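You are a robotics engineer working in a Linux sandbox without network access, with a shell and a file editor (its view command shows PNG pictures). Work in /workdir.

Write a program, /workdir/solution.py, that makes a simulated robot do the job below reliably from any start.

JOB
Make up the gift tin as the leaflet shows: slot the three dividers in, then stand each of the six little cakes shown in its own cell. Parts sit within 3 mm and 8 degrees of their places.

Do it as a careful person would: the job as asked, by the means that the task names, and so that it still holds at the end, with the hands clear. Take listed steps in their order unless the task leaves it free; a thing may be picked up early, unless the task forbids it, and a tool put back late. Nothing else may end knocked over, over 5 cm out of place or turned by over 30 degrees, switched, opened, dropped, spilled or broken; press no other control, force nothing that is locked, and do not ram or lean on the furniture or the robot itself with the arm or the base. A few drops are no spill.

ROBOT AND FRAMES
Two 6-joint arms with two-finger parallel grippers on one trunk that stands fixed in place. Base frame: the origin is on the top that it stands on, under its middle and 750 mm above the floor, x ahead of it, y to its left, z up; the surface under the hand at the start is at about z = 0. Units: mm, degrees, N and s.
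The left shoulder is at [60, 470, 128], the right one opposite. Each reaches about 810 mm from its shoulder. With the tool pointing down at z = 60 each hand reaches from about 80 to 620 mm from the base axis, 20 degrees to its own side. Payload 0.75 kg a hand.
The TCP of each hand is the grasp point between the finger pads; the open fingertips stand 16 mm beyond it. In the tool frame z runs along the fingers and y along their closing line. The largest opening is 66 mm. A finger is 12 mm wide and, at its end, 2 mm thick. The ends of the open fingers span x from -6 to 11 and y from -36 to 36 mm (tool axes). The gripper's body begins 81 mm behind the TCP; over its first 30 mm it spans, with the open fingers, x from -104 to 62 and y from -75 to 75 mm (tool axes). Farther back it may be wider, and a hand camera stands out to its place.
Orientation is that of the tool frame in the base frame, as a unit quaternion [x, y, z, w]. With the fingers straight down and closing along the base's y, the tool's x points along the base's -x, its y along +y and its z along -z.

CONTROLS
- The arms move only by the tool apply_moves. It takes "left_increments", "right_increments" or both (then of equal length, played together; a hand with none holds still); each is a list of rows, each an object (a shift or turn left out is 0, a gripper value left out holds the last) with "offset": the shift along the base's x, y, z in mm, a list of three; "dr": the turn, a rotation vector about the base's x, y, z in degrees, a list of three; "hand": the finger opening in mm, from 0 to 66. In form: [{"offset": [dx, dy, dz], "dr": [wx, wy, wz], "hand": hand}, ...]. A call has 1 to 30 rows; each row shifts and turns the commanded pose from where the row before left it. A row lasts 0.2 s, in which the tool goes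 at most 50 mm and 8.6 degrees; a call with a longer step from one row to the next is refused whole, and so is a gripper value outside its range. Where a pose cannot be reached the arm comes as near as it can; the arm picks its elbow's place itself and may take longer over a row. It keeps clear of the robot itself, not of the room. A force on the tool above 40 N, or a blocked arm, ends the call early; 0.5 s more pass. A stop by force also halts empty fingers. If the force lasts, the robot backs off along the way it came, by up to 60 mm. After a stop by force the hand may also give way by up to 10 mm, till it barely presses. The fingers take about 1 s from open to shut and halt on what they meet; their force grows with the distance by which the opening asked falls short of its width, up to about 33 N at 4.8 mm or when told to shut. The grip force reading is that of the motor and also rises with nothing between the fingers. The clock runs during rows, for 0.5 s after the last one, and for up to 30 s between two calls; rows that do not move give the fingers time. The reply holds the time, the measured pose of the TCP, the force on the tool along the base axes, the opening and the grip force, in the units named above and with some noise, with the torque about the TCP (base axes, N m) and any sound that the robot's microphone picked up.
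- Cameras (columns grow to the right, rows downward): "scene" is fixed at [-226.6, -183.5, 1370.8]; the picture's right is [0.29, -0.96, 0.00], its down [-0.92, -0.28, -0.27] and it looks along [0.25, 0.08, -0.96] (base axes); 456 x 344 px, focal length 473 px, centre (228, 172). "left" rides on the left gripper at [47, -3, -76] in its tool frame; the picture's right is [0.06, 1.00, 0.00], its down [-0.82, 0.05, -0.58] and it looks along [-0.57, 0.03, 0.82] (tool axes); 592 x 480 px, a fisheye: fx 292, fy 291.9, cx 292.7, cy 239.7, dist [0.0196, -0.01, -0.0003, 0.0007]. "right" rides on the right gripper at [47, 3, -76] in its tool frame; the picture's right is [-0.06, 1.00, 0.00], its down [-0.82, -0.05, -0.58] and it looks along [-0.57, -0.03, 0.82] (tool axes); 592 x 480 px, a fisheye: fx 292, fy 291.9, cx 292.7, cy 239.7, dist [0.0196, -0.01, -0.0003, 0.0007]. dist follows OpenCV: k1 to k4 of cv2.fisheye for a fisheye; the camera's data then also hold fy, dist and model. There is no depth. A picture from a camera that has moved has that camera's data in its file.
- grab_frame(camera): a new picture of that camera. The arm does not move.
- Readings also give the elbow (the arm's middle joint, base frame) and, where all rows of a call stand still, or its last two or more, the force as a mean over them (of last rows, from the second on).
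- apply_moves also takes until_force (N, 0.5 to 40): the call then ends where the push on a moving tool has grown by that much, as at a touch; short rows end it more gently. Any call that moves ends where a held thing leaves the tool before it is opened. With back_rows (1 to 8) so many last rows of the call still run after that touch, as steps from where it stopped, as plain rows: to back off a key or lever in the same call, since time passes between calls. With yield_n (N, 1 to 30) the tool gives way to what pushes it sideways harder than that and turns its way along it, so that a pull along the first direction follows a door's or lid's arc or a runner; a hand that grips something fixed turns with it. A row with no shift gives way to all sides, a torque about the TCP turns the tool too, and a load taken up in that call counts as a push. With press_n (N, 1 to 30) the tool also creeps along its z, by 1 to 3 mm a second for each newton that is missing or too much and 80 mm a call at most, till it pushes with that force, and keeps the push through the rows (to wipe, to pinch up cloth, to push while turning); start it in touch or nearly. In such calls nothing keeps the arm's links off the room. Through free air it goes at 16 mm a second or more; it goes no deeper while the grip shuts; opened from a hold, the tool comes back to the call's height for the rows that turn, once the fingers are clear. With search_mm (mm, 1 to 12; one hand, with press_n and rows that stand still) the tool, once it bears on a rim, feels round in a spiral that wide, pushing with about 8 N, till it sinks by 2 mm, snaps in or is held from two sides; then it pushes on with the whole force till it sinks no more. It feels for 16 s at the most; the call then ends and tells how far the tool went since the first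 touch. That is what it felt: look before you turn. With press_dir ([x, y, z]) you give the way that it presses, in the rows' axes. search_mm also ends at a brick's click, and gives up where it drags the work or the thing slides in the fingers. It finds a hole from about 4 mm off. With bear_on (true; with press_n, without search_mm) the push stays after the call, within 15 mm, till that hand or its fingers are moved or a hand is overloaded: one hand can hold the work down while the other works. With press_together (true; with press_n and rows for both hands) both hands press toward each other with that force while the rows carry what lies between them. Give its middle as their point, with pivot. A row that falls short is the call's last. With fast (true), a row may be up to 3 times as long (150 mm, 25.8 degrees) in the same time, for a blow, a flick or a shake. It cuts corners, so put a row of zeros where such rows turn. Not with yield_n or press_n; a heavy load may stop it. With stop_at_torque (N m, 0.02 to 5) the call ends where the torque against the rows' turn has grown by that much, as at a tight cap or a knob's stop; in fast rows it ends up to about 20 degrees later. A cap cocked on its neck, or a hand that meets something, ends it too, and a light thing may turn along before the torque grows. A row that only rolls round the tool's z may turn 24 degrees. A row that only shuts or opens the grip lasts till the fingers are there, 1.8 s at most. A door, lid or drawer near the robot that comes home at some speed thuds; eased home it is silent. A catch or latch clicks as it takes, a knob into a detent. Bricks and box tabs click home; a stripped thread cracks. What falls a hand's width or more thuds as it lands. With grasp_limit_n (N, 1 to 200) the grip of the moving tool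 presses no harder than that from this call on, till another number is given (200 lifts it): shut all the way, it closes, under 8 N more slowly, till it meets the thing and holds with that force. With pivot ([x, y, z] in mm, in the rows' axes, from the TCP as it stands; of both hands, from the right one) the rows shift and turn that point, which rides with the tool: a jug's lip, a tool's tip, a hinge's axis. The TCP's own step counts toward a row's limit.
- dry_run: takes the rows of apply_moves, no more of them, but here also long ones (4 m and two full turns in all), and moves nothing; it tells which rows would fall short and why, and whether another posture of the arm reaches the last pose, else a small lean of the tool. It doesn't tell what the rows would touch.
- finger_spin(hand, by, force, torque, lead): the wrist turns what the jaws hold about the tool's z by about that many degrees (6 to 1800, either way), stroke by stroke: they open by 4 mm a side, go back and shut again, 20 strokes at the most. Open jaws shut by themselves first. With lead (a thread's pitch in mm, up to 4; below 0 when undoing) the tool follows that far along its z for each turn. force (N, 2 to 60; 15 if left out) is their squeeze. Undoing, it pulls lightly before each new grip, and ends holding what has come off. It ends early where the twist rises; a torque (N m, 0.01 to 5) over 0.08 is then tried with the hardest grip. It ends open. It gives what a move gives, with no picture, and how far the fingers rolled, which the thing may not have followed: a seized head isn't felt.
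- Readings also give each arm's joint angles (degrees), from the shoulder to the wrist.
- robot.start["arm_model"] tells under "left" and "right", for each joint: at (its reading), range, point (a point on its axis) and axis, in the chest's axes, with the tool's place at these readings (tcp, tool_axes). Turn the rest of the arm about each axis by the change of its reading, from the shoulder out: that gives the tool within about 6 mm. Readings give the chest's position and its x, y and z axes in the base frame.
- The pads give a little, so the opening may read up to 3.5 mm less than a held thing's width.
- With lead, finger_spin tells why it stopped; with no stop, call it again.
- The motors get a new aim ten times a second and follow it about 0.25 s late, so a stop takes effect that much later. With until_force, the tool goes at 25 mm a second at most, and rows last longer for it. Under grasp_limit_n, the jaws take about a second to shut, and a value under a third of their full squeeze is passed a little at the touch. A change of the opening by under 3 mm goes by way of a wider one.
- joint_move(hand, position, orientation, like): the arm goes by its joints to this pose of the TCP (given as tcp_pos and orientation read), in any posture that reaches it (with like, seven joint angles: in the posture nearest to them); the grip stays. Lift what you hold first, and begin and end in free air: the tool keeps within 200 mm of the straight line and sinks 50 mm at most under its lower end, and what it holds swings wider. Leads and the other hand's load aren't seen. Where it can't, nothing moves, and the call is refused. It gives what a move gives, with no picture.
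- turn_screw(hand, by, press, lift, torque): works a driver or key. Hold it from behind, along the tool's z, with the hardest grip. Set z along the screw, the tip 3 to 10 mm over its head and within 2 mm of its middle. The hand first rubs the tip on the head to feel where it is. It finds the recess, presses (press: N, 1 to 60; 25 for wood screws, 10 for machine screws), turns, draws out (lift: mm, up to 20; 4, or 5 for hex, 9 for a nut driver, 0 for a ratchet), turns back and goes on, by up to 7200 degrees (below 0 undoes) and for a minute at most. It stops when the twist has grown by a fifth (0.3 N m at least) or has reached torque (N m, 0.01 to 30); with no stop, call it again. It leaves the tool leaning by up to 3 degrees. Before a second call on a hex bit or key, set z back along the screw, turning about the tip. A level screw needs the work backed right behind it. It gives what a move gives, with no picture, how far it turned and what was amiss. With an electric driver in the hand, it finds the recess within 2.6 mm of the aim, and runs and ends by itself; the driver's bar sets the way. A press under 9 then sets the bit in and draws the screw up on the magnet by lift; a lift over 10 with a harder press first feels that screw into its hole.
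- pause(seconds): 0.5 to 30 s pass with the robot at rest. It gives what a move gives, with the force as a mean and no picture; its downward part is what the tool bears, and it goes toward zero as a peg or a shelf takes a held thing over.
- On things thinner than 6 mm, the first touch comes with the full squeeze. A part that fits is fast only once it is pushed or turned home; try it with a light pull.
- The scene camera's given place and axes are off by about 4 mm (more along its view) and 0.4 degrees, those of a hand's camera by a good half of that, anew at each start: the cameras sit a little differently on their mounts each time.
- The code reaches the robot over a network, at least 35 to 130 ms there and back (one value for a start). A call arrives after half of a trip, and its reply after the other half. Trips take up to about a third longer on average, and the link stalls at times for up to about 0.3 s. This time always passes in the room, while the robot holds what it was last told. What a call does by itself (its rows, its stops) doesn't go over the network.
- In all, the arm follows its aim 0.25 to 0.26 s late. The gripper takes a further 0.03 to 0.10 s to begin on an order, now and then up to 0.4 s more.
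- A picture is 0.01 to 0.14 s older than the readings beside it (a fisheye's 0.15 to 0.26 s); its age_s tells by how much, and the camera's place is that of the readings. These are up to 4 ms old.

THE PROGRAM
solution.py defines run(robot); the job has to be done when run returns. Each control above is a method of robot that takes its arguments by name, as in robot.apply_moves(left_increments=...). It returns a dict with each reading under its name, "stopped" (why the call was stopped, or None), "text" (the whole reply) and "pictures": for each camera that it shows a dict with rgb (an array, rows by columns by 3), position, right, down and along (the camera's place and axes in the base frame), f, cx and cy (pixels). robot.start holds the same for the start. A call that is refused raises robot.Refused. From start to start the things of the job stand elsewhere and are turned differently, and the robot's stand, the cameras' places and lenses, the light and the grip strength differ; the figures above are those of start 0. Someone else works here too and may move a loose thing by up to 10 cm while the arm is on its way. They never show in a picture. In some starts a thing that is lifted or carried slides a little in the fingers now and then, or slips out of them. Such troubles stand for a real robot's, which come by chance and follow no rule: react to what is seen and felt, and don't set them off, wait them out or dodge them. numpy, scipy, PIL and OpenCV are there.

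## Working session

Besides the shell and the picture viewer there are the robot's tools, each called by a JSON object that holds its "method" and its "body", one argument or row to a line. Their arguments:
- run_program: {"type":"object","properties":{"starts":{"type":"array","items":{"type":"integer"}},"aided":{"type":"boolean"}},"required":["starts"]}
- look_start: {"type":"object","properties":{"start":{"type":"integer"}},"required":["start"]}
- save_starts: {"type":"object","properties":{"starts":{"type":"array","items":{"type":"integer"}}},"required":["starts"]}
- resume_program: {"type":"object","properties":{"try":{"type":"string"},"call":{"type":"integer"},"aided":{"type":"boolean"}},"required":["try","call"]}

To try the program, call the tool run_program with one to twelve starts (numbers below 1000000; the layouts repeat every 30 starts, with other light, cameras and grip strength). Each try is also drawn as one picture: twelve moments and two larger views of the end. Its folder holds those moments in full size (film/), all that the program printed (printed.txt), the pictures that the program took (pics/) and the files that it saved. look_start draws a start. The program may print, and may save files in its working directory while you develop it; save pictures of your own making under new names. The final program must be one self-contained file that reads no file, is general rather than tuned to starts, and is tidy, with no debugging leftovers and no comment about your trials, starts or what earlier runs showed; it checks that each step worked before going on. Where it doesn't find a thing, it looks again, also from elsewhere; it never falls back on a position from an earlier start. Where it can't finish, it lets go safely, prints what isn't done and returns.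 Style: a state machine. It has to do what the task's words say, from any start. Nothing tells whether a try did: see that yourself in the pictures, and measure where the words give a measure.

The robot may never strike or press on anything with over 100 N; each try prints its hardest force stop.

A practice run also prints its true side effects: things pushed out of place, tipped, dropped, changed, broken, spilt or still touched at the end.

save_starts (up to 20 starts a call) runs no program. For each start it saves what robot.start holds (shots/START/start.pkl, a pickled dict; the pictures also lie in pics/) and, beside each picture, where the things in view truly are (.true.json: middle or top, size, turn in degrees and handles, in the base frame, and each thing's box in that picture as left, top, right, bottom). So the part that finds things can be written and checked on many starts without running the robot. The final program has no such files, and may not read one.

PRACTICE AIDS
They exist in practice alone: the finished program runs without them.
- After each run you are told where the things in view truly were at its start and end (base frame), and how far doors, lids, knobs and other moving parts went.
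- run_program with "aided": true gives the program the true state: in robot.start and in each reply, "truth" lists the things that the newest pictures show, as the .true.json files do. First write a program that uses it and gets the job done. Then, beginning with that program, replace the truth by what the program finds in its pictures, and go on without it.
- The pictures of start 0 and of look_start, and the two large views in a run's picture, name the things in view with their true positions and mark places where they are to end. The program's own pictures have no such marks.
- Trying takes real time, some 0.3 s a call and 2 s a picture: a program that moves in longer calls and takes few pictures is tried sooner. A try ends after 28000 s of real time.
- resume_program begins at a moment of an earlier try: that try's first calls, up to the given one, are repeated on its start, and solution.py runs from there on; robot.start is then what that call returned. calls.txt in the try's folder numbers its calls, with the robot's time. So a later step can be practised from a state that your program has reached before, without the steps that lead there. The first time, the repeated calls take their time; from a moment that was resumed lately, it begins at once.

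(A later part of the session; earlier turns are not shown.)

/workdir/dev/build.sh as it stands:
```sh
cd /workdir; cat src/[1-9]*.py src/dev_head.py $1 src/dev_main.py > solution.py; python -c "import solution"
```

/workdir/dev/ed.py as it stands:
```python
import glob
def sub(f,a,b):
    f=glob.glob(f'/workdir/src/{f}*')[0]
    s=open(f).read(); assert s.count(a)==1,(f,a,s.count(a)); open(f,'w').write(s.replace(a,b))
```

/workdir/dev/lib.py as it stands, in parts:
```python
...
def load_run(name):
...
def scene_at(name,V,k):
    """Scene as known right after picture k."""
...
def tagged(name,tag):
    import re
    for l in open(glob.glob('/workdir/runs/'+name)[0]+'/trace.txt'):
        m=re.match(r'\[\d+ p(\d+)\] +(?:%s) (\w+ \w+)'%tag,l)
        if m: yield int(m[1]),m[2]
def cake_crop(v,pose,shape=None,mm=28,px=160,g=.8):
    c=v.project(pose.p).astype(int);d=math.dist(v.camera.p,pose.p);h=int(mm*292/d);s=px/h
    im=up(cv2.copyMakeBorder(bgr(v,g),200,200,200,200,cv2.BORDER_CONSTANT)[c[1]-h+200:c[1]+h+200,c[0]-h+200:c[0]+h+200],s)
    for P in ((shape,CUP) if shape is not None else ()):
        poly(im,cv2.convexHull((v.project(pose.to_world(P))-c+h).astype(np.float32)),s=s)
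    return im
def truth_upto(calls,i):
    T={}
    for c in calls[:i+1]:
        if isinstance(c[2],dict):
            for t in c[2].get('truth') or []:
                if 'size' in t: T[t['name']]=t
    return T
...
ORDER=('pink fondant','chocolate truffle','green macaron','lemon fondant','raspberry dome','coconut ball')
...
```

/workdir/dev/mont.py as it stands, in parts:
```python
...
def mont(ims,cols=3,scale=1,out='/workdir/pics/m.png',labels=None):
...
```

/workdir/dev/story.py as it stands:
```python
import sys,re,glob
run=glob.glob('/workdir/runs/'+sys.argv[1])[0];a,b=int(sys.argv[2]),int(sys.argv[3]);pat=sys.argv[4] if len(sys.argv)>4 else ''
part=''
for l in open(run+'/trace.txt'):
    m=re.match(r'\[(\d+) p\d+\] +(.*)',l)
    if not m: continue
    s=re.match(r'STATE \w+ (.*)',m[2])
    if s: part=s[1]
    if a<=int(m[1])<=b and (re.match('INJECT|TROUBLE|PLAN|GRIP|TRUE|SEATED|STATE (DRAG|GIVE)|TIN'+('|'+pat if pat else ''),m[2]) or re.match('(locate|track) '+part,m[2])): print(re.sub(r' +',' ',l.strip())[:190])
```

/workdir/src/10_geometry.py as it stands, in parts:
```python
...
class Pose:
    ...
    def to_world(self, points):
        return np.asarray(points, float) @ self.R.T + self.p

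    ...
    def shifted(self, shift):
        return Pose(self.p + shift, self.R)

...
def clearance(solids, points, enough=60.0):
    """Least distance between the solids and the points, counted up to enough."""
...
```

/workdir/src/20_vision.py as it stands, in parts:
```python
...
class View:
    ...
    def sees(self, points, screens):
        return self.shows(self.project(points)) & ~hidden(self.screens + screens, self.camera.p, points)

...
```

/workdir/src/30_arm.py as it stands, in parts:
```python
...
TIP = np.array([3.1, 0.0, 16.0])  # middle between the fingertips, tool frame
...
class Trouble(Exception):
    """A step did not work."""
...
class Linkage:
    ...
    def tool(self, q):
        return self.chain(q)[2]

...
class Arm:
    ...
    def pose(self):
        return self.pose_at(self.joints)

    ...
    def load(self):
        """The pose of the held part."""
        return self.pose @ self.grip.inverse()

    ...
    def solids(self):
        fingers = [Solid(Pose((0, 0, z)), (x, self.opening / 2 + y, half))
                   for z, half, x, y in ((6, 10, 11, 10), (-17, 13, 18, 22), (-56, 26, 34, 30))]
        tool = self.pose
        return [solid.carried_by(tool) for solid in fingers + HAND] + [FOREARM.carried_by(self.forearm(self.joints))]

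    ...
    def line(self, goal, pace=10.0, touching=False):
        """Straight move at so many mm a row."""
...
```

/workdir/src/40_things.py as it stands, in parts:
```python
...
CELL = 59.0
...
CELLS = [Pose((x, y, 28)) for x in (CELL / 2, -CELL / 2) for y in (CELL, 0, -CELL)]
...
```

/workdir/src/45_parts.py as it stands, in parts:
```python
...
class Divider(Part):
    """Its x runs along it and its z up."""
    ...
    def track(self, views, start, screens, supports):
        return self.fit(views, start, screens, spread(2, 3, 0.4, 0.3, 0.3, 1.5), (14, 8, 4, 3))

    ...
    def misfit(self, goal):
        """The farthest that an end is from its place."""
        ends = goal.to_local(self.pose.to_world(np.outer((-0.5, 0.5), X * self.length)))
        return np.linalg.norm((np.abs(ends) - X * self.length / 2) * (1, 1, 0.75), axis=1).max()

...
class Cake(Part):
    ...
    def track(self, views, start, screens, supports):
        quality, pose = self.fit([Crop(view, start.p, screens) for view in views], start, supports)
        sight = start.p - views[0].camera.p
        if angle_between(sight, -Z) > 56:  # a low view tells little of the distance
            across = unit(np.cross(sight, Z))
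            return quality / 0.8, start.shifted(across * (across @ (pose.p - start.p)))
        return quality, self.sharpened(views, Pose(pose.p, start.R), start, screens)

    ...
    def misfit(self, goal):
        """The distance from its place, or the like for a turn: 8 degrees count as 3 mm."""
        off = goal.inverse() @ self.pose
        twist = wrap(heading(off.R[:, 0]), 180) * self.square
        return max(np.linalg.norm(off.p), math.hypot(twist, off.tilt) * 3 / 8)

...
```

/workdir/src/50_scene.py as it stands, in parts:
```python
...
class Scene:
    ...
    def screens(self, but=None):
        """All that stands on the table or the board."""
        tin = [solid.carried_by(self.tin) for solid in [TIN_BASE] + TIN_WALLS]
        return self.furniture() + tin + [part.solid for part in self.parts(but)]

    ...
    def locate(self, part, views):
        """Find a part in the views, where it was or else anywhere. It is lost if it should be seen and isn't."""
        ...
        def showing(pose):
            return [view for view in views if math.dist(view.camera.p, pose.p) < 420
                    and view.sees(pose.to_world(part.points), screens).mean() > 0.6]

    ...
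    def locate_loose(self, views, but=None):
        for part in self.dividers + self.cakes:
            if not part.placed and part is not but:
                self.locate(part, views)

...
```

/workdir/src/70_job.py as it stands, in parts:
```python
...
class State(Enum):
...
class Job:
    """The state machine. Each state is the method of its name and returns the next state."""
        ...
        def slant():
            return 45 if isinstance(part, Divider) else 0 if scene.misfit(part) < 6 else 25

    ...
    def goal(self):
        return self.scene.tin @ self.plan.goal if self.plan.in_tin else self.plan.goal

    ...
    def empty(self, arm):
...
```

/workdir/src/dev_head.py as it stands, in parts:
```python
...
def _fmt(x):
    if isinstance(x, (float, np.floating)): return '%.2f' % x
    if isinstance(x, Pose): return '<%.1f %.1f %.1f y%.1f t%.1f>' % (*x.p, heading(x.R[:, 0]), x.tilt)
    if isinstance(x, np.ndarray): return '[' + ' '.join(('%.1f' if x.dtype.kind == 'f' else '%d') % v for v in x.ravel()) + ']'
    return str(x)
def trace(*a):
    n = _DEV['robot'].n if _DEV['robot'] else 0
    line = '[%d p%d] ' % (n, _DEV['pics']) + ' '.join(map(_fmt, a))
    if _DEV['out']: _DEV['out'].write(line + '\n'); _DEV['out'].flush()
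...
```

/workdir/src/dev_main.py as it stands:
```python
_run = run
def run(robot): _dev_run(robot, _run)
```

```bash
cd /workdir/dev && cat > v.py <<'E'
from lib import *
name='032_start26'
calls,V=load_run(name)
ims=[]
for k in (66,67,70,71,77,78,79,80):
    sc=scene_at(name,V,k);c=sc.by['pink fondant']
    ims.append(cake_crop(V[k],c.pose,None,mm=45,px=170))
mont(ims,4)
E
python v.py; cat mont.py | head -20; python story.py 032_start26 308 700 | grep -v "track\|SEATED" | cut -c1-130 | head -60
```

```text
import sys,cv2,numpy as np,pickle
def mont(ims,cols=3,scale=1,out='/workdir/pics/m.png',labels=None):
    ims=[cv2.resize(i,None,fx=scale,fy=scale,interpolation=cv2.INTER_CUBIC if scale>1 else cv2.INTER_AREA) for i in ims]
    H=max(i.shape[0] for i in ims);W=max(i.shape[1] for i in ims)
    rows=(len(ims)+cols-1)//cols
    M=np.zeros((rows*H,min(cols,len(ims))*W,3),np.uint8)
    for k,i in enumerate(ims):
        i=np.ascontiguousarray(i)
        if labels: cv2.putText(i,str(labels[k]),(4,16),0,0.5,(0,255,255),1,cv2.LINE_AA)
        M[k//cols*H:k//cols*H+i.shape[0],k%cols*W:k%cols*W+i.shape[1]]=i
    cv2.imwrite(out,M)
def gam(i,g=0.7): return (255*(i/255.)**g).astype(np.uint8)
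if __name__=='__main__':
    L=pickle.load(open(sys.argv[1]+'/log.pkl','rb'))
    ids=[int(a) for a in sys.argv[2].split(',')]
    mont([gam(L[i]['pic']['rgb'][...,::-1],0.8) for i in ids],int(sys.argv[3]),float(sys.argv[4]),labels=[f"{i} {L[i]['tag']}" for i in ids])
[308 p79] GRIP 24.10 2.90 [-0.2 0.4 0.4 -0.0 0.1 -0.0]
[311 p80] TRUE long divider [342 -36 25] 90 0
[311 p80] TRUE pink fondant cake [371 22 67] -92 0
[315 p81] TRUE pink fondant cake [372 21 35] -91 0
[319 p82] TRUE pink fondant cake [372 20 28] -92 0
[324 p83] locate pink fondant <370.6 22.0 28.0 y-0.1 t0.0> -> <370.7 19.5 27.9 y-0.2 t0.0> 1.45
[324 p83] PLAN left <370.7 16.4 35.9 y89.8 t180.0> 35 <370.8 18.9 36.0 y89.9 t180.0> <370.8 22.0 28.0 y-0.1 t0.0>
[332 p84] GRIP 29.20 6.80 [-0.3 0.3 -1.7 0.2 0.2 0.2]
[335 p85] TRUE pink fondant cake [373 23 68] -91 0
[341 p86] TRUE pink fondant cake [372 24 36] -93 0
[345 p87] TRUE pink fondant cake [371 25 28] -93 1
[350 p88] TRUE pink fondant cake [372 24 28] -93 0
[355 p89] locate pink fondant <370.5 22.0 28.0 y0.0 t0.0> -> <370.4 23.3 27.9 y0.4 t0.0> 1.46
[359 p90] locate chocolate truffle <350.0 -194.6 23.8 y-0.0 t0.0> -> <351.0 -192.8 23.8 y0.0 t0.0> 1.40
[361 p91] locate chocolate truffle <351.0 -192.8 23.8 y0.0 t0.0> -> <350.8 -192.9 23.9 y-0.0 t0.0> 1.41
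[361 p91] PLAN right <353.5 -191.3 35.4 y-150.0 t180.0> 52 <372.8 -38.5 39.5 y135.0 t180.0> <370.6 -36.3 28.0 y-75.0 t0.0>
[366 p92] TRUE chocolate truffle [280 -263 25] 53 0
[366 p92] TROUBLE the chocolate truffle is no longer where it was
[373 p93] locate chocolate truffle <350.8 -192.9 23.9 y-0.0 t0.0> -> <280.4 -262.4 24.0 y-0.0 t0.0> 1.44
[375 p94] locate chocolate truffle <280.4 -262.4 24.0 y-0.0 t0.0> -> <280.0 -262.8 23.8 y0.0 t0.0> 1.41
[377 p95] locate chocolate truffle <280.0 -262.8 23.8 y0.0 t0.0> -> <279.9 -263.2 23.8 y0.0 t0.0> 1.40
[377 p95] PLAN right <282.6 -261.6 35.3 y-150.0 t180.0> 52 <372.4 -38.1 39.5 y135.0 t180.0> <370.3 -35.9 28.0 y-75.0 t0.0>
[385 p96] GRIP 32.80 6.20 [-1.2 -0.3 -0.4 -0.0 0.4 -0.2]
[388 p96] INJECT chocolate truffle [-8.2 3.1 0.0] [2.6 -3.3 0.0]
[391 p96] TROUBLE injected drop
[394 p97] TRUE long divider [342 -36 25] 90 3
[394 p97] TRUE chocolate truffle [362 -20 29] -19 0
[398 p98] locate chocolate truffle <361.7 -34.2 25.0 y-74.7 t1.8> -> <361.4 -19.4 27.9 y-0.0 t0.0> 1.49
[400 p99] locate chocolate truffle <361.4 -19.4 27.9 y-0.0 t0.0> -> <361.2 -19.4 28.0 y0.0 t0.0> 1.49
[400 p99] PLAN right <361.2 -16.3 39.5 y-90.0 t180.0> 44 <372.7 -38.1 39.5 y135.0 t180.0> <370.5 -35.9 28.0 y-135.0 t0.0>
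[408 p100] GRIP 35.50 3.50 [0.7 0.6 0.3 0.1 -0.0 -0.0]
[411 p101] TRUE long divider [372 -13 67] -46 3
[411 p101] TRUE short divider [352 7 65] -136 3
[411 p101] TRUE pink fondant cake [375 23 28] -94 0
[411 p101] TRUE chocolate truffle [370 -37 71] -151 2
[411 p101] TRUE gift tin [345 -36 22] -91 0
[415 p102] TRUE long divider [375 -13 41] -46 11
[415 p102] TRUE short divider [347 5 46] -130 28
[415 p102] TRUE chocolate truffle [373 -38 39] -143 23
[417 p103] TRUE long divider [375 -12 42] -46 12
[417 p103] TRUE short divider [346 4 46] -130 29
[417 p103] TRUE chocolate truffle [374 -36 37] -144 26
[420 p104] TRUE long divider [375 -11 42] -44 15
[420 p104] TRUE short divider [344 3 45] -129 29
[420 p104] TRUE chocolate truffle [375 -35 33] -144 30
[423 p105] TRUE long divider [375 -9 42] -45 15
[423 p105] TRUE short divider [344 3 45] -127 28
[423 p105] TRUE chocolate truffle [375 -33 33] -144 30
[428 p106] TRUE long divider [368 -16 41] -46 83
[428 p106] TRUE short divider [334 -3 39] -118 44
[428 p106] TRUE pink fondant cake [376 24 28] -93 0
[428 p106] TRUE chocolate truffle [385 -29 29] -144 0
[428 p106] TRUE gift tin [347 -35 22] -90 0
[428 p106] locate chocolate truffle <372.0 -36.1 28.0 y-135.2 t0.0> -> <374.6 -35.2 27.7 y0.0 t0.0> 0.09
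[430 p107] locate chocolate truffle None -> <375.6 -35.6 27.8 y0.0 t0.0> 0.09
[432 p108] locate chocolate truffle None -> <375.7 -35.4 27.8 y0.0 t0.0> 0.09
[435 p109] locate chocolate truffle None -> <375.6 -35.6 27.8 y0.0 t0.0> 0.09
[438 p110] locate chocolate truffle None -> <387.9 -43.8 38.3 y-7.6 t151.9> 0.56
[475 p122] TROUBLE the chocolate truffle is nowhere to be seen
[479 p123] locate chocolate truffle None -> <376.8 -35.0 27.8 y0.0 t0.0> 0.10
```

View /workdir/pics/m.png

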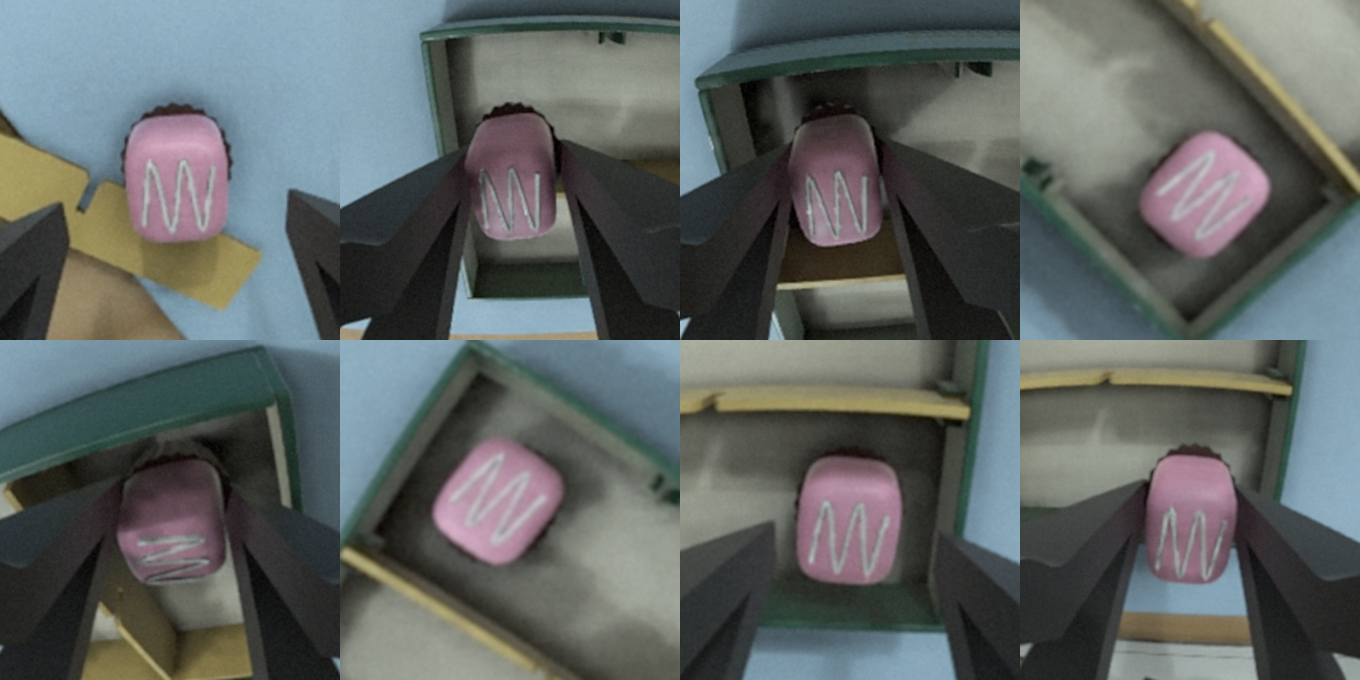

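```bash
cd /workdir/dev && cat > v.py <<'E'
import glob,pickle,re,numpy as np
out=[]
for run in sorted(glob.glob('/workdir/runs/02[5-9]*')+glob.glob('/workdir/runs/03*')):
    try: calls,_=pickle.load(open(run+'/calls.pkl','rb'))
    except Exception: continue
    for l in open(run+'/trace.txt'):
        m=re.match(r'\[(\d+) p\d+\] GRIP (\S+) \S+ \[(.*)\]',l)
        if m:
            i=int(m[1]);side='left' if 'left_increments' in calls[i][1] else 'right'
            j=i-1
            while calls[j-1][0]!='grab_frame': j-=1
            res=np.array(m[3].split(),float)
            z=[calls[k][2][side+'_tcp_pos'][2]-calls[i][2][side+'_tcp_pos'][2]-res[2] for k in range(j,i+1)]
            out.append((z[0],run[-11:],i,np.round(z,1),m[2],res[:3]))
out.sort(key=lambda o:-o[0])
print(len(out),np.percentile([o[0] for o in out],[1,10,50,90,99]))
for o in out[:14]: print(*o[1:])
out.sort(key=lambda o:-np.linalg.norm(o[5]))
print()
for o in out[:10]: print(*o[1:])
E
python v.py
```

```text
267 [-2.168 -1.2   -0.1    1.1    2.602]
/028_start8 45 [ 3.1 -0.  -0.1] 1.20 [-0.8 -0.4  0.1]
032_start24 719 [2.8 0.4 0.6] 31.00 [ 0.7  1.  -0.6]
032_start24 196 [ 2.8  1.3 -0.6 -0.5] 25.10 [ 0.6 -1.4  0.5]
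032_start26 657 [ 2.5  2.3  2.3 -0.2  0.1] 28.60 [-0.2 -0.8 -0.1]
032_start26 736 [2.4 0.3 0.4 0.3] 28.60 [-0.6 -0.1 -0.3]
/028_start6 310 [ 2.1 -0.4  0.2] 32.50 [ 0.3  0.7 -0.2]
032_start22 141 [ 1.9 -0.8 -0.2 -0.1] 1.40 [ 0.  -0.5  0.1]
032_start26 277 [1.9 1.2 1.2 1.4] 29.10 [-0.7  0.8 -1.4]
032_start24 968 [ 1.9 -0.8 -0.8] 31.40 [-0.1  0.4  0.8]
/027_start5 202 [1.7 0.1 0.7] 30.40 [-0.5  0.  -0.7]
027_start11 118 [1.6 1.2 1.3] 1.20 [-1.  -1.3 -1.3]
028_start12 362 [ 1.6  0.1 -0.1  0.1] 29.10 [ 0.  -0.1 -0.1]
/028_start8 119 [1.5 1.6] 1.20 [ 0.2 -0.6 -1.6]
031_start18 236 [1.5 1.  0.5 0.6] 33.20 [-0.7 -0.3 -0.6]

032_start22 554 [-0.2  0.6 -0.4  0.8] 30.40 [-3.1 -0.2 -0.8]
028_start13 304 [-0.9  1.7] 29.20 [-2.4 -1.2 -1.7]
/027_start5 165 [-1.7 -3. ] 27.60 [0.7 0.4 3. ]
032_start22 496 [0.4 1.2 2.1] 31.50 [-1.2 -1.3 -2.1]
/028_start8 352 [0.  1.9 2. ] 29.00 [-1.2 -0.8 -2. ]
027_start11 221 [0.2 1.7 1.9] 29.10 [ 0.  -1.4 -1.9]
031_start18 353 [-1.   2.2  2.2] 29.20 [-0.6  0.1 -2.2]
032_start22 283 [1.  1.9 2. ] 37.80 [-0.8 -0.6 -2. ]
027_start11 283 [-0.4  1.1  1.2] 31.20 [ 1.1 -1.4 -1.2]
027_start11 118 [1.6 1.2 1.3] 1.20 [-1.  -1.3 -1.3]
```

```bash
cd /workdir/dev && cat > e.py <<'E'
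from ed import sub
sub('30','''class Trouble(Exception):
    """A step did not work."""


class TinMoved(Trouble):
    pass
''','''class Trouble(Exception):
    """A step did not work. The heavier that weighs, the less often it is tried again."""

    weight = 1


class Blocked(Trouble):
    weight = 5


class Lost(Trouble):
    weight = 8


class TinMoved(Trouble):
    pass
''')
sub('30','''            raise Trouble(f"the {self.side} arm stopped: {reply['stopped'] or 'it can go no farther'}")''',
'''            why = reply["stopped"] or "it can go no farther"
            raise (Blocked if "force" in why or "blocked" in why else Trouble)(f"{self.side} arm: {why}")''')
sub('30','''            self.line(goal, pace)
            if np.linalg.norm(''','''            self.line(goal, pace)
            if self.pose.p[2] > goal.p[2] + 8:
                raise Blocked(f"the {self.side} hand does not come down")
            if np.linalg.norm(''')
sub('60','''                room = min(self.room(arm, q, part.width + gape, solids) for q in postures) if margin > 0 else 0
''','''                room = clearance(solids, tool.to_world(TIP + np.linspace(-Y, Y, 25) * (part.width + gape) / 2))
                room = min(room, *(self.room(arm, q, part.width + gape, solids) for q in postures)) if margin > 0 else 0
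''')
sub('70','''        self.efforts[self.part] += 1
        if state in (State.PICK''','''        self.efforts[self.part] += getattr(trouble, "weight", 1)
        if state in (State.PICK''')
sub('70','''                self.efforts[part] += self.PATIENCE // 2
                raise Trouble(f"the {part.name} is nowhere''','''                raise Lost(f"the {part.name} is nowhere''')
sub('70',''' and self.efforts[self.part] <= self.PATIENCE:
                return State.FIND''',''':
                return State.FIND''')
sub('70','''            for cake in self.scene.cakes:  # it may have hit those that stand in the tin
                cake.placed = cake.placed and math.dist(cake.pose.p, arm.held.pose.p) > CELL
''','')
sub('70',''' Without one cake, the others can still go in."""''','"""')
sub('70','''        for arm in self.scene.arms:
            self.empty(arm)
        return State.NEXT_PART if isinstance(self.part, Cake) else State.FINISH''','''        return State.FINISH''')
E
python e.py; cat t_trk.py; grep -n "no longer\|no way" ../runs/032*/trace.txt | sed 's/.*runs.//' | cut -c1-100 | head -50
```

```text
"""run:k:name ... show the tracking pictures"""
exec(open('/workdir/dev/lib.py').read())
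_DEV['out']=sys.stdout
ims=[]
for a in sys.argv[1:]:
    run,k,name=a.split(':');k=int(k);calls,V=load_run(run);sc=scene_at(run,V,k);p=[q for n,q in sc.by.items() if n.startswith(name)][0];v=V[k]
    im=bgr(v);im[v.usable==0]//=2
    pts=p.pose.to_world(p.points);print(p.name,'seen',v.sees(pts,sc.screens(p)).mean())
    poly(im,cv2.convexHull(v.project(pts).astype(np.float32)),(0,255,0))
    sc.track(p,[v]);poly(im,cv2.convexHull(v.project(p.pose.to_world(p.points)).astype(np.float32)))
    ims.append(im)
cv2.imwrite('pics/m.png',np.vstack([np.hstack(ims[i:i+3]+[ims[0]*0]*(3-len(ims[i:i+3]))) for i in range(0,len(ims),3)]))
032_start24/trace.txt:647:[285 p75] TROUBLE the chocolate truffle is no longer where it was
032_start24/trace.txt:687:[302 p78] TROUBLE the chocolate truffle is no longer where it was
032_start24/trace.txt:785:[333 p86] TROUBLE the chocolate truffle is no longer where it was
032_start24/trace.txt:821:[347 p89] TROUBLE the chocolate truffle is no longer where it was
032_start24/trace.txt:857:[361 p92] TROUBLE the chocolate truffle is no longer where it was
032_start24/trace.txt:1198:[462 p124] TROUBLE the green macaron is no longer where it was
032_start24/trace.txt:1237:[478 p127] TROUBLE the green macaron is no longer where it was
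032_start24/trace.txt:1270:[492 p130] TROUBLE the green macaron is no longer where it was
032_start24/trace.txt:2053:[792 p199] TROUBLE the coconut ball is no longer where it was
032_start25/trace.txt:552:[218 p60] TROUBLE the chocolate truffle is no longer where it was
032_start25/trace.txt:577:[234 p63] TROUBLE the chocolate truffle is no longer where it was
032_start25/trace.txt:602:[248 p66] TROUBLE the chocolate truffle is no longer where it was
032_start25/trace.txt:643:[264 p69] TROUBLE the chocolate truffle is no longer where it was
032_start25/trace.txt:686:[279 p72] TROUBLE the chocolate truffle is no longer where it was
032_start25/trace.txt:723:[294 p75] TROUBLE the chocolate truffle is no longer where it was
032_start25/trace.txt:901:[344 p86] TROUBLE the green macaron is no longer where it was
032_start25/trace.txt:949:[357 p89] TROUBLE the green macaron is no longer where it was
032_start25/trace.txt:1284:[441 p116] TROUBLE there is no way to take the lemon fondant
032_start25/trace.txt:1322:[447 p118] TROUBLE there is no way to take the lemon fondant
032_start25/trace.txt:1351:[458 p121] TROUBLE the lemon fondant is no longer where it was
032_start25/trace.txt:1381:[467 p123] TROUBLE there is no way to take the lemon fondant
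032_start25/trace.txt:1411:[473 p125] TROUBLE there is no way to take the lemon fondant
032_start25/trace.txt:1441:[479 p127] TROUBLE there is no way to take the lemon fondant
032_start26/trace.txt:852:[366 p92] TROUBLE the chocolate truffle is no longer where it was
032_start26/trace.txt:2966:[1143 p243] TROUBLE the raspberry dome is no longer where it was
032_start26/trace.txt:3017:[1158 p246] TROUBLE the raspberry dome is no longer where it was
032_start26/trace.txt:3072:[1173 p249] TROUBLE the raspberry dome is no longer where it was
032_start26/trace.txt:3670:[1357 p292] TROUBLE the coconut ball is no longer where it was
032_start26/trace.txt:3988:[1425 p318] TROUBLE the coconut ball is no longer where it was
```

```bash
cd /workdir/dev && cat > t_hov.py <<'E'
from lib import *
C=[('032_start24',k,'chocolate truffle') for k in(75,78,86,89,92)]+[('032_start24',k,'green macaron') for k in (124,127,130)]+[('032_start24',199,'coconut ball')]+[('032_start25',k,'chocolate truffle') for k in (60,63,66,69,72,75)]+[('032_start25',k,'green macaron') for k in (86,89)]+[('032_start25',121,'lemon fondant')]
R={};ims=[]
for run,k,n in C:
    if run not in R: R[run]=load_run(run)
    calls,V=R[run]
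    for j in (k-2,k-1): scene_at(run,V,j)
    sc=scene_at(run,V,k);p=sc.by[n]
    sc.locate(p,[V[k-2],V[k-1]])
    T=truth_upto(calls,V[k].call);t=T.get(n) or T[n+' cake']
    if not p.pose: print(run,k,n,'lost');continue
    q,pose=p.track([V[k]],p.pose,sc.screens(p),sc.solids(p))
    print(run[-2:],k,n[:5],t['centre'],t['tilt'],_fmt(p.pose),'%.2f'%q,_fmt(pose.p-p.pose.p))
    ims.append(cake_crop(V[k],pose,p.flavour.shape,mm=40,px=110))
mont(ims,6)
E
sed -i 's/^from lib import \*/exec(open("\/workdir\/dev\/lib.py").read())/' t_hov.py; python t_hov.py
```

```text
24 75 choco [324.0, -5.0, 28.0] 103 <332.2 -5.8 28.8 y-7.6 t107.3> 1.33 [-0.1 -0.4 -0.0]
24 78 choco [324.0, -5.0, 28.0] 103 <332.3 -5.7 28.8 y-7.9 t107.6> 0.59 [-2.8 0.4 -4.3]
24 86 choco [327.0, -2.0, 28.0] 100 <335.6 -0.3 29.2 y-8.0 t109.5> 1.17 [-0.4 0.5 -0.5]
24 89 choco [327.0, -2.0, 28.0] 100 <334.9 -0.4 34.2 y-1.7 t113.1> 1.24 [0.2 -1.8 -5.2]
24 92 choco [327.0, -2.0, 28.0] 100 <335.1 0.1 34.7 y4.6 t112.6> 0.01 [-0.3 -2.0 -11.0]
24 124 green [302.0, -9.0, 49.0] 27 <312.7 -8.3 50.3 y1.3 t35.6> 1.00 [-0.0 -2.0 3.5]
032_start24 127 green macaron lost
032_start24 130 green macaron lost
24 199 cocon [273.0, -17.0, 35.0] 42 <282.9 -17.8 28.5 y0.0 t0.0> 1.14 [-5.7 2.5 -0.5]
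25 60 choco [373.0, -54.0, 28.0] 99 <360.2 11.3 25.0 y-28.9 t0.1> -0.00 [13.2 9.9 2.3]
25 63 choco [373.0, -54.0, 28.0] 99 <360.2 11.3 25.0 y-28.9 t0.1> 0.00 [13.5 9.8 2.9]
25 66 choco [373.0, -54.0, 28.0] 99 <360.2 11.3 25.0 y-28.9 t0.1> -0.00 [5.6 5.9 3.0]
25 69 choco [373.0, -54.0, 28.0] 99 <360.2 11.3 25.0 y-28.9 t0.1> 0.00 [13.1 9.6 2.9]
25 72 choco [373.0, -54.0, 28.0] 99 <360.2 11.3 25.0 y-28.9 t0.1> -0.00 [7.6 2.3 3.0]
25 75 choco [373.0, -54.0, 28.0] 99 <360.2 11.3 25.0 y-28.9 t0.1> -0.00 [12.9 10.6 2.2]
032_start25 86 green macaron lost
032_start25 89 green macaron lost
25 121 lemon [339.0, -19.0, 54.0] 0 <356.6 3.1 25.0 y-0.1 t0.7> 0.36 [-10.5 -24.7 3.1]
```

View /workdir/pics/m.png

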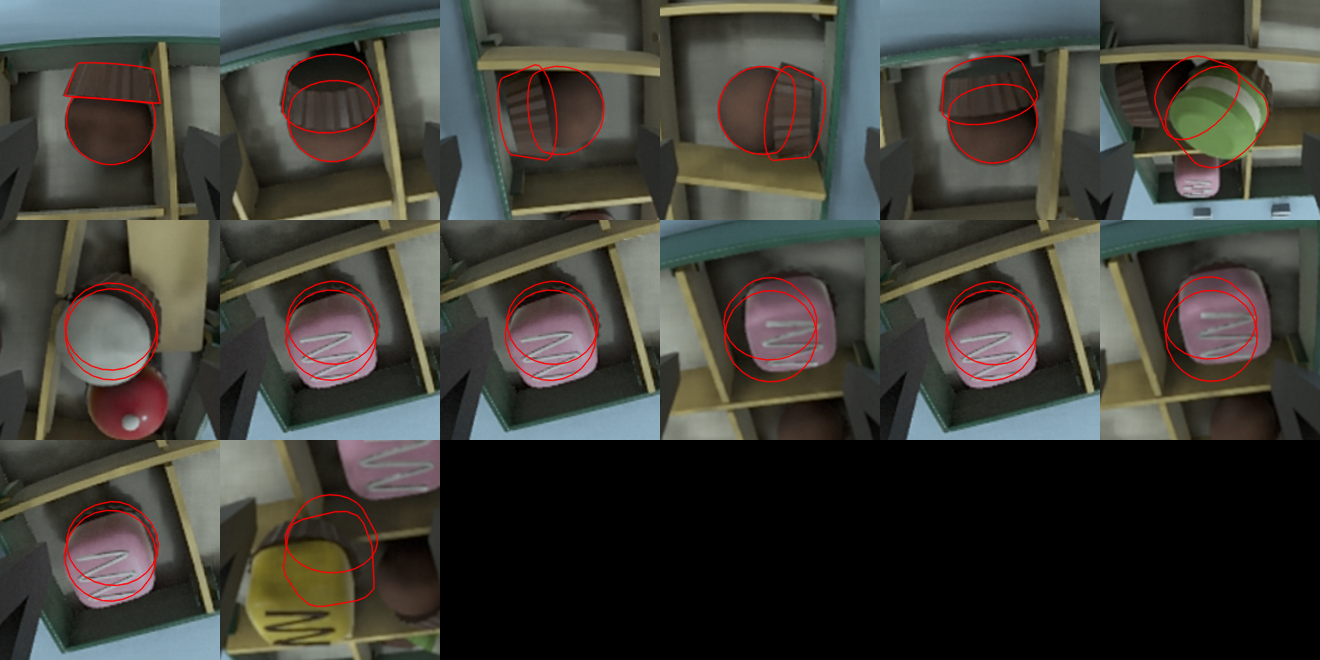

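```bash
cd /workdir/dev && cat > e.py <<'E'
from ed import sub
sub('50','''        """Find a part in the views, where it was or else anywhere. It is lost if it should be seen and isn't."""''',
'''        """Tells whether the views show a part, where it was or elsewhere. It is lost if they should and don't."""''')
sub('50','''        if part.pose and not showing(part.pose):
            return
''','''        if part.pose and not showing(part.pose):
            return False
''')
sub('50','''        part.pose = pose if quality > 1 else None
''','''        part.pose = pose if quality > 1 else None
        return quality > 1
''')
sub('70','''            return 45 if isinstance(part, Divider) else 0 if scene.misfit(part) < 6 else 25
''','''            if isinstance(part, Divider):
                return 45
            return 0 if scene.misfit(part) < 6 and part.pose.tilt < 1 else 25
''')
sub('70','''            scene.locate(part, views)
            if not part.pose:
                break
''','''            seen = scene.locate(part, views)
            if not part.pose:
                break
''')
sub('70','''            if len(views) >= (2 if slant() else 1):
                scene.locate_loose(views, but=part)
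                return True
        return False
''','''            if seen and len(views) >= (2 if slant() else 1):
                scene.locate_loose(views, but=part)
                return True
        part.pose = None
        return False
''')
sub('70','''            scene.locate(part, views)
            part.placed = bool(views and part.pose) and scene.misfit(part) < part.handling.fair_fit
''','''            part.placed = scene.locate(part, views) and scene.misfit(part) < part.handling.fair_fit
''')
E
python e.py; grep -h "FINAL \|locate .* divider" ../runs/031_start15/trace.txt | tail -22 | cut -c1-160
```

```text
[30 p13]  locate short divider <331.3 173.9 21.4 y-179.8 t1.5> -> <331.0 175.6 21.9 y-179.9 t0.3> 1.81
[30 p13]  locate short divider <330.5 225.8 20.8 y-179.7 t0.9> -> <331.0 226.2 20.3 y179.8 t1.6> 1.88
[68 p23]  locate long divider <330.8 -38.7 25.0 y90.0 t0.0> -> <329.9 -37.8 24.2 y89.8 t0.0> 1.84
[71 p24]  locate long divider <329.9 -37.8 24.2 y89.8 t0.0> -> <330.7 -39.0 23.4 y89.8 t0.0> 2.01
[71 p24]  locate short divider <331.0 175.6 21.9 y-179.9 t0.3> -> <331.0 175.6 22.1 y-179.8 t0.4> 1.50
[75 p25]  locate short divider <331.0 175.6 22.1 y-179.8 t0.4> -> <331.0 176.1 21.8 y-179.8 t0.0> 1.85
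[78 p26]  locate short divider <331.0 176.1 21.8 y-179.8 t0.0> -> <330.9 175.0 20.5 y-179.8 t1.2> 1.74
[78 p26]  locate short divider <331.0 226.2 20.3 y179.8 t1.6> -> <331.0 225.8 20.7 y-179.8 t1.7> 1.88
[113 p34]  locate short divider <331.1 -67.6 25.0 y-0.1 t0.0> -> <331.7 -68.6 24.7 y-0.0 t1.3> 1.36
[119 p36]  locate short divider <331.0 225.8 20.7 y-179.8 t1.7> -> <331.0 227.0 21.5 y-179.7 t0.8> 1.91
[122 p37]  locate short divider <331.0 227.0 21.5 y-179.7 t0.8> -> <331.2 225.7 20.2 y-179.9 t1.5> 1.84
[157 p47]  locate short divider <332.5 -9.0 25.0 y-179.8 t0.0> -> <331.7 -10.0 24.9 y-179.6 t1.1> 1.18
[359 p94]  locate long divider <332.6 -39.3 23.4 y90.2 t0.0> -> <331.8 -39.1 23.8 y90.2 t0.0> 1.78
[359 p94] FINAL long divider 1.12
[359 p94] FINAL short divider 1.19
[359 p94] FINAL short divider 1.60
[359 p94] FINAL pink fondant 1.22
[359 p94] FINAL chocolate truffle 0.25
[359 p94] FINAL green macaron 0.14
[359 p94] FINAL lemon fondant 1.25
[359 p94] FINAL raspberry dome 2.37
[359 p94] FINAL coconut ball 1.14
```

```bash
cd /workdir/dev && cat > e.py <<'E'
from ed import sub
sub('45','''        self.spins = (0, 180)  # turns about its z after which it looks the same
''','''        self.spins = (0, 180)  # turns about its z after which it looks the same
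        self.landmarks = points  # a picture shows the part if it shows most of these
''')
sub('45','''        self.length, self.place = length, place
''','''        self.length, self.place = length, place
        self.landmarks = np.linspace((6 - length / 2, 0, 13), (length / 2 - 6, 0, 13), 12)
''')
sub('50','view.sees(pose.to_world(part.points), screens)','view.sees(pose.to_world(part.landmarks), screens)')
E
python e.py; cat > t_fin.py <<'E'
exec(open("/workdir/dev/lib.py").read())
import re
Q=[]
_f=Divider.find
def f(s,*a):
    r=_f(s,*a);Q.append(r[0]);return r
Divider.find=f
for run in sorted(glob.glob('/workdir/runs/02[7-9]*')+glob.glob('/workdir/runs/03[01]*')):
    name=run.split('/')[-1]
    ks=sorted({k for k,_ in tagged(name,'FINAL')})
    if not ks: continue
    calls,V=load_run(name);k=ks[0];sc=scene_at(name,V,k);out=[]
    for p in sc.dividers:
        Q.clear();s=sc.locate(p,[V[k]]);out.append('%s %s'%(_fmt(np.array(Q)),_fmt(sc.misfit(p)) if s else 'NO'))
    for n,c in zip(ORDER,CELLS):
        p=sc.by[n];p.place=c
        if not p.pose: continue
        out.append('%.2f'%V[k].sees(p.pose.to_world(p.points),sc.screens(p)).mean())
    print(name,*out)
E
python t_fin.py
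```

```text
027_start10 [2.0] 0.59 [1.5] 0.46 [2.2] 1.22 1.00 0.92 1.00 0.88 0.91 1.00
027_start11 [1.5] 1.40 [1.3] 0.72 [1.9] 0.61 1.00 0.92 1.00 0.88 0.91 0.92
027_start5 [1.2] 3.37 [1.4] 1.29 [1.5] 1.37 1.00 0.92 1.00 0.88 0.91 1.00
028_start12 [1.3] 1.55 [1.7] 0.35 [1.6] 1.29 1.00 0.92 1.00 1.00 0.91 1.00
028_start13 [1.7] 1.25 [1.2] 1.18 [1.6] 1.30 1.00 0.92 1.00 0.88 0.91 0.92
028_start6 [2.0] 1.29 [1.9] 0.41 [2.1] 0.55 1.00 0.92 1.00 0.88 0.91 0.92
028_start7 [1.8] 1.25 [1.8] 1.16 [1.9] 0.52 1.00 0.92 1.00 0.88 0.91 0.92
028_start8 [1.8] 1.07 [1.9] 0.57 [1.3] 1.35 1.00 0.92 1.00 0.88 0.91 1.00
028_start9 [1.4] 2.88 [1.9] 0.28 [1.8] 1.46 1.00 0.92 1.00 0.88 0.91 1.00Traceback (most recent call last):
  File "/workdir/dev/t_fin.py", line 10, in <module>
    ks=sorted({k for k,_ in tagged(name,'FINAL')})
                            ~~~~~~^^^^^^^^^^^^^^
  File "<string>", line 54, in tagged
FileNotFoundError: [Errno 2] No such file or directory: '/workdir/runs/029_start12/trace.txt'
```

```bash
cd /workdir/dev && sed -i "s/02\[7-9\]\*')+/02[3-6]*')+/" t_fin.py && python t_fin.py | cut -c1-60; cat > t_div.py <<'E'
exec(open("/workdir/dev/lib.py").read())
import re,os
Q=[]
_f=Divider.find
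def f(s,*a):
    r=_f(s,*a);Q.append(r[0]);return r
Divider.find=f
for run in sorted(glob.glob('/workdir/runs/02[78]*')+glob.glob('/workdir/runs/03*')):
    name=run.split('/')[-1];L=open(run+'/trace.txt').read().split('\n');calls,V=load_run(name);out=[];n=0
    for l in L:
        m=re.match(r'\[\d+ p(\d+)\] STATE RELEASE \w+ divider',l)
        if m and n<3:
            k=int(m[1])+1;scene_at(name,V,k+1);sc=scene_at(name,V,k);p=sc.dividers[n];n+=1
            Q.clear();s=sc.locate(p,[V[k]]);s=p.pose and sc.locate(p,[V[k],V[k+1]]);out.append('%s %s'%(_fmt(np.array(Q)),_fmt(sc.misfit(p)) if s else 'NO'))
    print(name,*out)
E
python t_div.py
```

```text
024_start0 [1.6] 1.35 [1.6] 0.90 [1.8] 0.96 1.00 0.92 1.00 0
024_start2 [2.0] 1.19 [2.0] 0.53 [2.0] 0.53 1.00 0.92 1.00 0
024_start20 [1.7] 1.84 [1.6] 0.78 [1.5] 0.95 1.00 0.92 1.00 
024_start4 [1.8] 0.96 [1.3] 0.52 [1.8] 1.12 1.00 0.92 1.00 0Traceback (most recent call last):
  File "/workdir/dev/t_fin.py", line 10, in <module>
    ks=sorted({k for k,_ in tagged(name,'FINAL')})
                            ~~~~~~^^^^^^^^^^^^^^
  File "<string>", line 54, in tagged
FileNotFoundError: [Errno 2] No such file or directory: '/workdir/runs/030_start12/trace.txt'
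Traceback (most recent call last):
  File "/workdir/dev/t_div.py", line 9, in <module>
    name=run.split('/')[-1];L=open(run+'/trace.txt').read().split('\n');calls,V=load_run(name);out=[];n=0
                                                                                ~~~~~~~~^^^^^^
  File "<string>", line 23, in load_run
FileNotFoundError: [Errno 2] No such file or directory: '/workdir/runs/027_start1/calls.pkl'
```

```bash
cd /workdir/dev && cat >> lib.py <<'E'
def runs(*pats):
    return [f.split('/')[-2] for p in pats for f in sorted(glob.glob('/workdir/runs/'+p+'*/snaps.pkl'))]
E
sed -i "s/^for run in .*/for run in runs('03'):/" t_fin.py && python t_fin.py | cut -c1-60; sed -i "s/^for run in .*/for run in ['\/workdir\/runs\/'+r for r in runs('02[78]','03')]:/" t_div.py; python t_div.py
```

```text
031_start15 [1.8] 1.12 [1.4] 0.46 [1.6] 1.18 1.00 0.92 1.00 
031_start16 [1.6] 0.53 [1.8] 0.44 [2.1] 0.71 1.00 0.92 1.00 
031_start17 [0.9] NO [1.0] NO [1.6] 1.32 1.00 0.92 1.00 0.88
031_start18 [1.7] 1.25 [1.8] 1.23 [1.6] 0.54 1.00 0.92 1.00 
031_start19 [1.8] 1.84 [1.8] 0.91 [1.8] 1.63 1.00 0.92 1.00 
031_start21 [2.0] 0.42 [1.8] 0.73 [1.8] 0.80 1.00 0.92 1.00 
031_start23 [0.8] NO [1.3] 0.67 [1.6] 1.19 1.00 0.92 1.00 0.
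032_start24 [0.1] NO [0.1] NO [0.1] NO 0.88 0.92 0.88 0.91
032_start25 [1.7] 1.54 [] NO [2.0] 1.50 0.53 0.16 0.96 0.18 
032_start26 [0.2] NO [0.2] NO [0.1] NO 1.00 1.00 1.00 0.91 1
027_start10 [2.1 2.0] 1.06 [1.4 2.0] 1.76 [2.1 2.2] 1.36
027_start11 [1.8 2.0] 1.28 [2.0 1.9] 58.96 [] NO
027_start5 [2.1 2.0] 1.11 [2.1 1.6] 1.68 [2.1 2.1] 1.30
028_start1 [1.9 2.0] 1.28 [1.4 2.0] 1.47 [2.2 1.8] 1.52
028_start12 [1.8 2.0] 1.50 [2.1 1.9] 58.97 [] NO
028_start13 [1.8 2.0] 1.10 [1.2 1.9] 1.33 [1.2 2.0] 1.36
028_start3 [1.3 2.0] 1.72 [2.1 2.1] 1.39 [2.1 2.1] 1.70
028_start6 [1.7 1.9] 1.08 [1.2 1.9] 1.03 [2.2 2.1] 1.45
028_start7 [1.8 1.9] 1.44 [2.1 2.0] 1.08 [2.1 2.0] 1.65
028_start8 [2.1 2.0] 1.13 [2.2 1.9] 59.38 [] NO
028_start9 [2.1 1.9] 1.09 [2.2 1.9] 1.38 [2.2 2.2] 1.42
031_start15 [1.8 2.0] 1.45 [1.4 1.9] 1.92 [1.2 1.9] 1.73
031_start16 [2.0 1.9] 1.29 [1.4 2.1] 1.79 [2.1 2.1] 1.52
031_start17 [1.9 1.9] 1.56 [1.3 2.0] 1.61 [2.1 2.2] 1.23
031_start18 [2.0 2.0] 1.58 [2.1 1.9] 1.87 [2.1 1.9] 1.78
031_start19 [2.0 2.0] 1.82 [1.4 2.0] 1.17 [2.1 2.0] 1.26
031_start21 [2.0 1.9] 1.10 [2.1 2.0] 1.40 [1.6 1.6] 2.54
031_start22 [1.7 1.9] 1.73 [2.1 1.9] 59.31 [] NO
031_start23 [2.2 1.9] 1.79 [1.3 2.0] 2.06 [2.2 2.2] 1.54
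032_start22 [2.1 1.9] 1.31 [2.1 1.9] 57.41 [1.7] 191.77
032_start24 [1.9 2.0] 1.73 [2.1 1.8] 2.33 [1.4 2.2] 1.54
032_start25 [1.7 2.0] 1.84 [2.1 1.9] 1.36 [2.1 2.0] 0.69
032_start26 [1.8 2.0] 1.71 [2.1 1.9] 2.27 [2.1 2.0] 1.47
```

```bash
cd /workdir/dev && cat > v.py <<'E'
exec(open("/workdir/dev/lib.py").read())
ims=[]
for name in ('031_start17','031_start23','031_start21'):
    k=min(k for k,_ in tagged(name,'FINAL'));calls,V=load_run(name);sc=scene_at(name,V,k)
    ims.append(cake_crop(V[k],sc.tin.shifted(Z*30),None,mm=115,px=230,g=1))
mont(ims,3)
E
python v.py; grep -A40 -m1 "FINAL long" ../runs/031_start17/trace.txt | grep "STATE\|locate long\|MISFIT\|FINAL long" | cut -c1-150
```

```text
[441 p116] FINAL long divider 1.65
[441 p116] STATE NEXT_PART coconut ball
[441 p116] STATE FIND raspberry dome
```

View /workdir/pics/m.png

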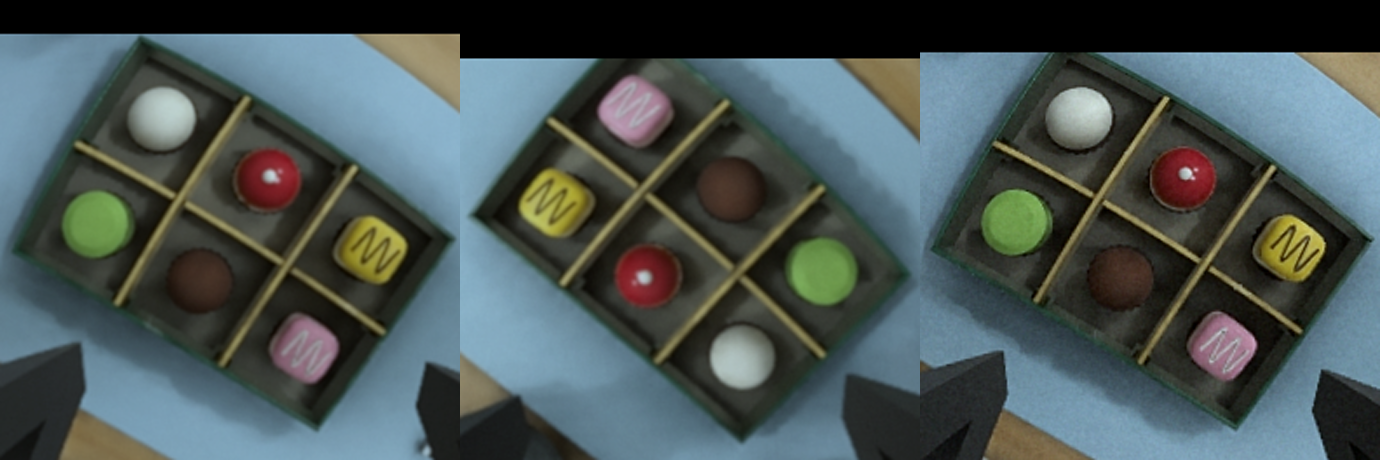

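```bash
cd /workdir/dev && cat > e.py <<'E'
from ed import sub
sub('70','''            trace('FINAL', part.name, part.pose and scene.misfit(part))
''','''            trace('FINAL', part.name, part.pose and scene.misfit(part))
            part.pose = part.pose or scene.tin @ part.place
''')
E
python e.py; cd .. && cat > src/dev_recheck.py <<'E'
_final_check = Job.final_check
def _doubting_final_check(s):
    state = _final_check(s)
    if not hasattr(s, 'doubted'):
        s.doubted = True
        for d in s.scene.dividers: d.placed = False
    return state
Job.final_check = _doubting_final_check
E
sh dev/build.sh src/dev_recheck.py; du -sh runs; df -h . | tail -1
```

```text
3.5G	runs
/dev/vda        252G  5.2G   76G   7% /
```

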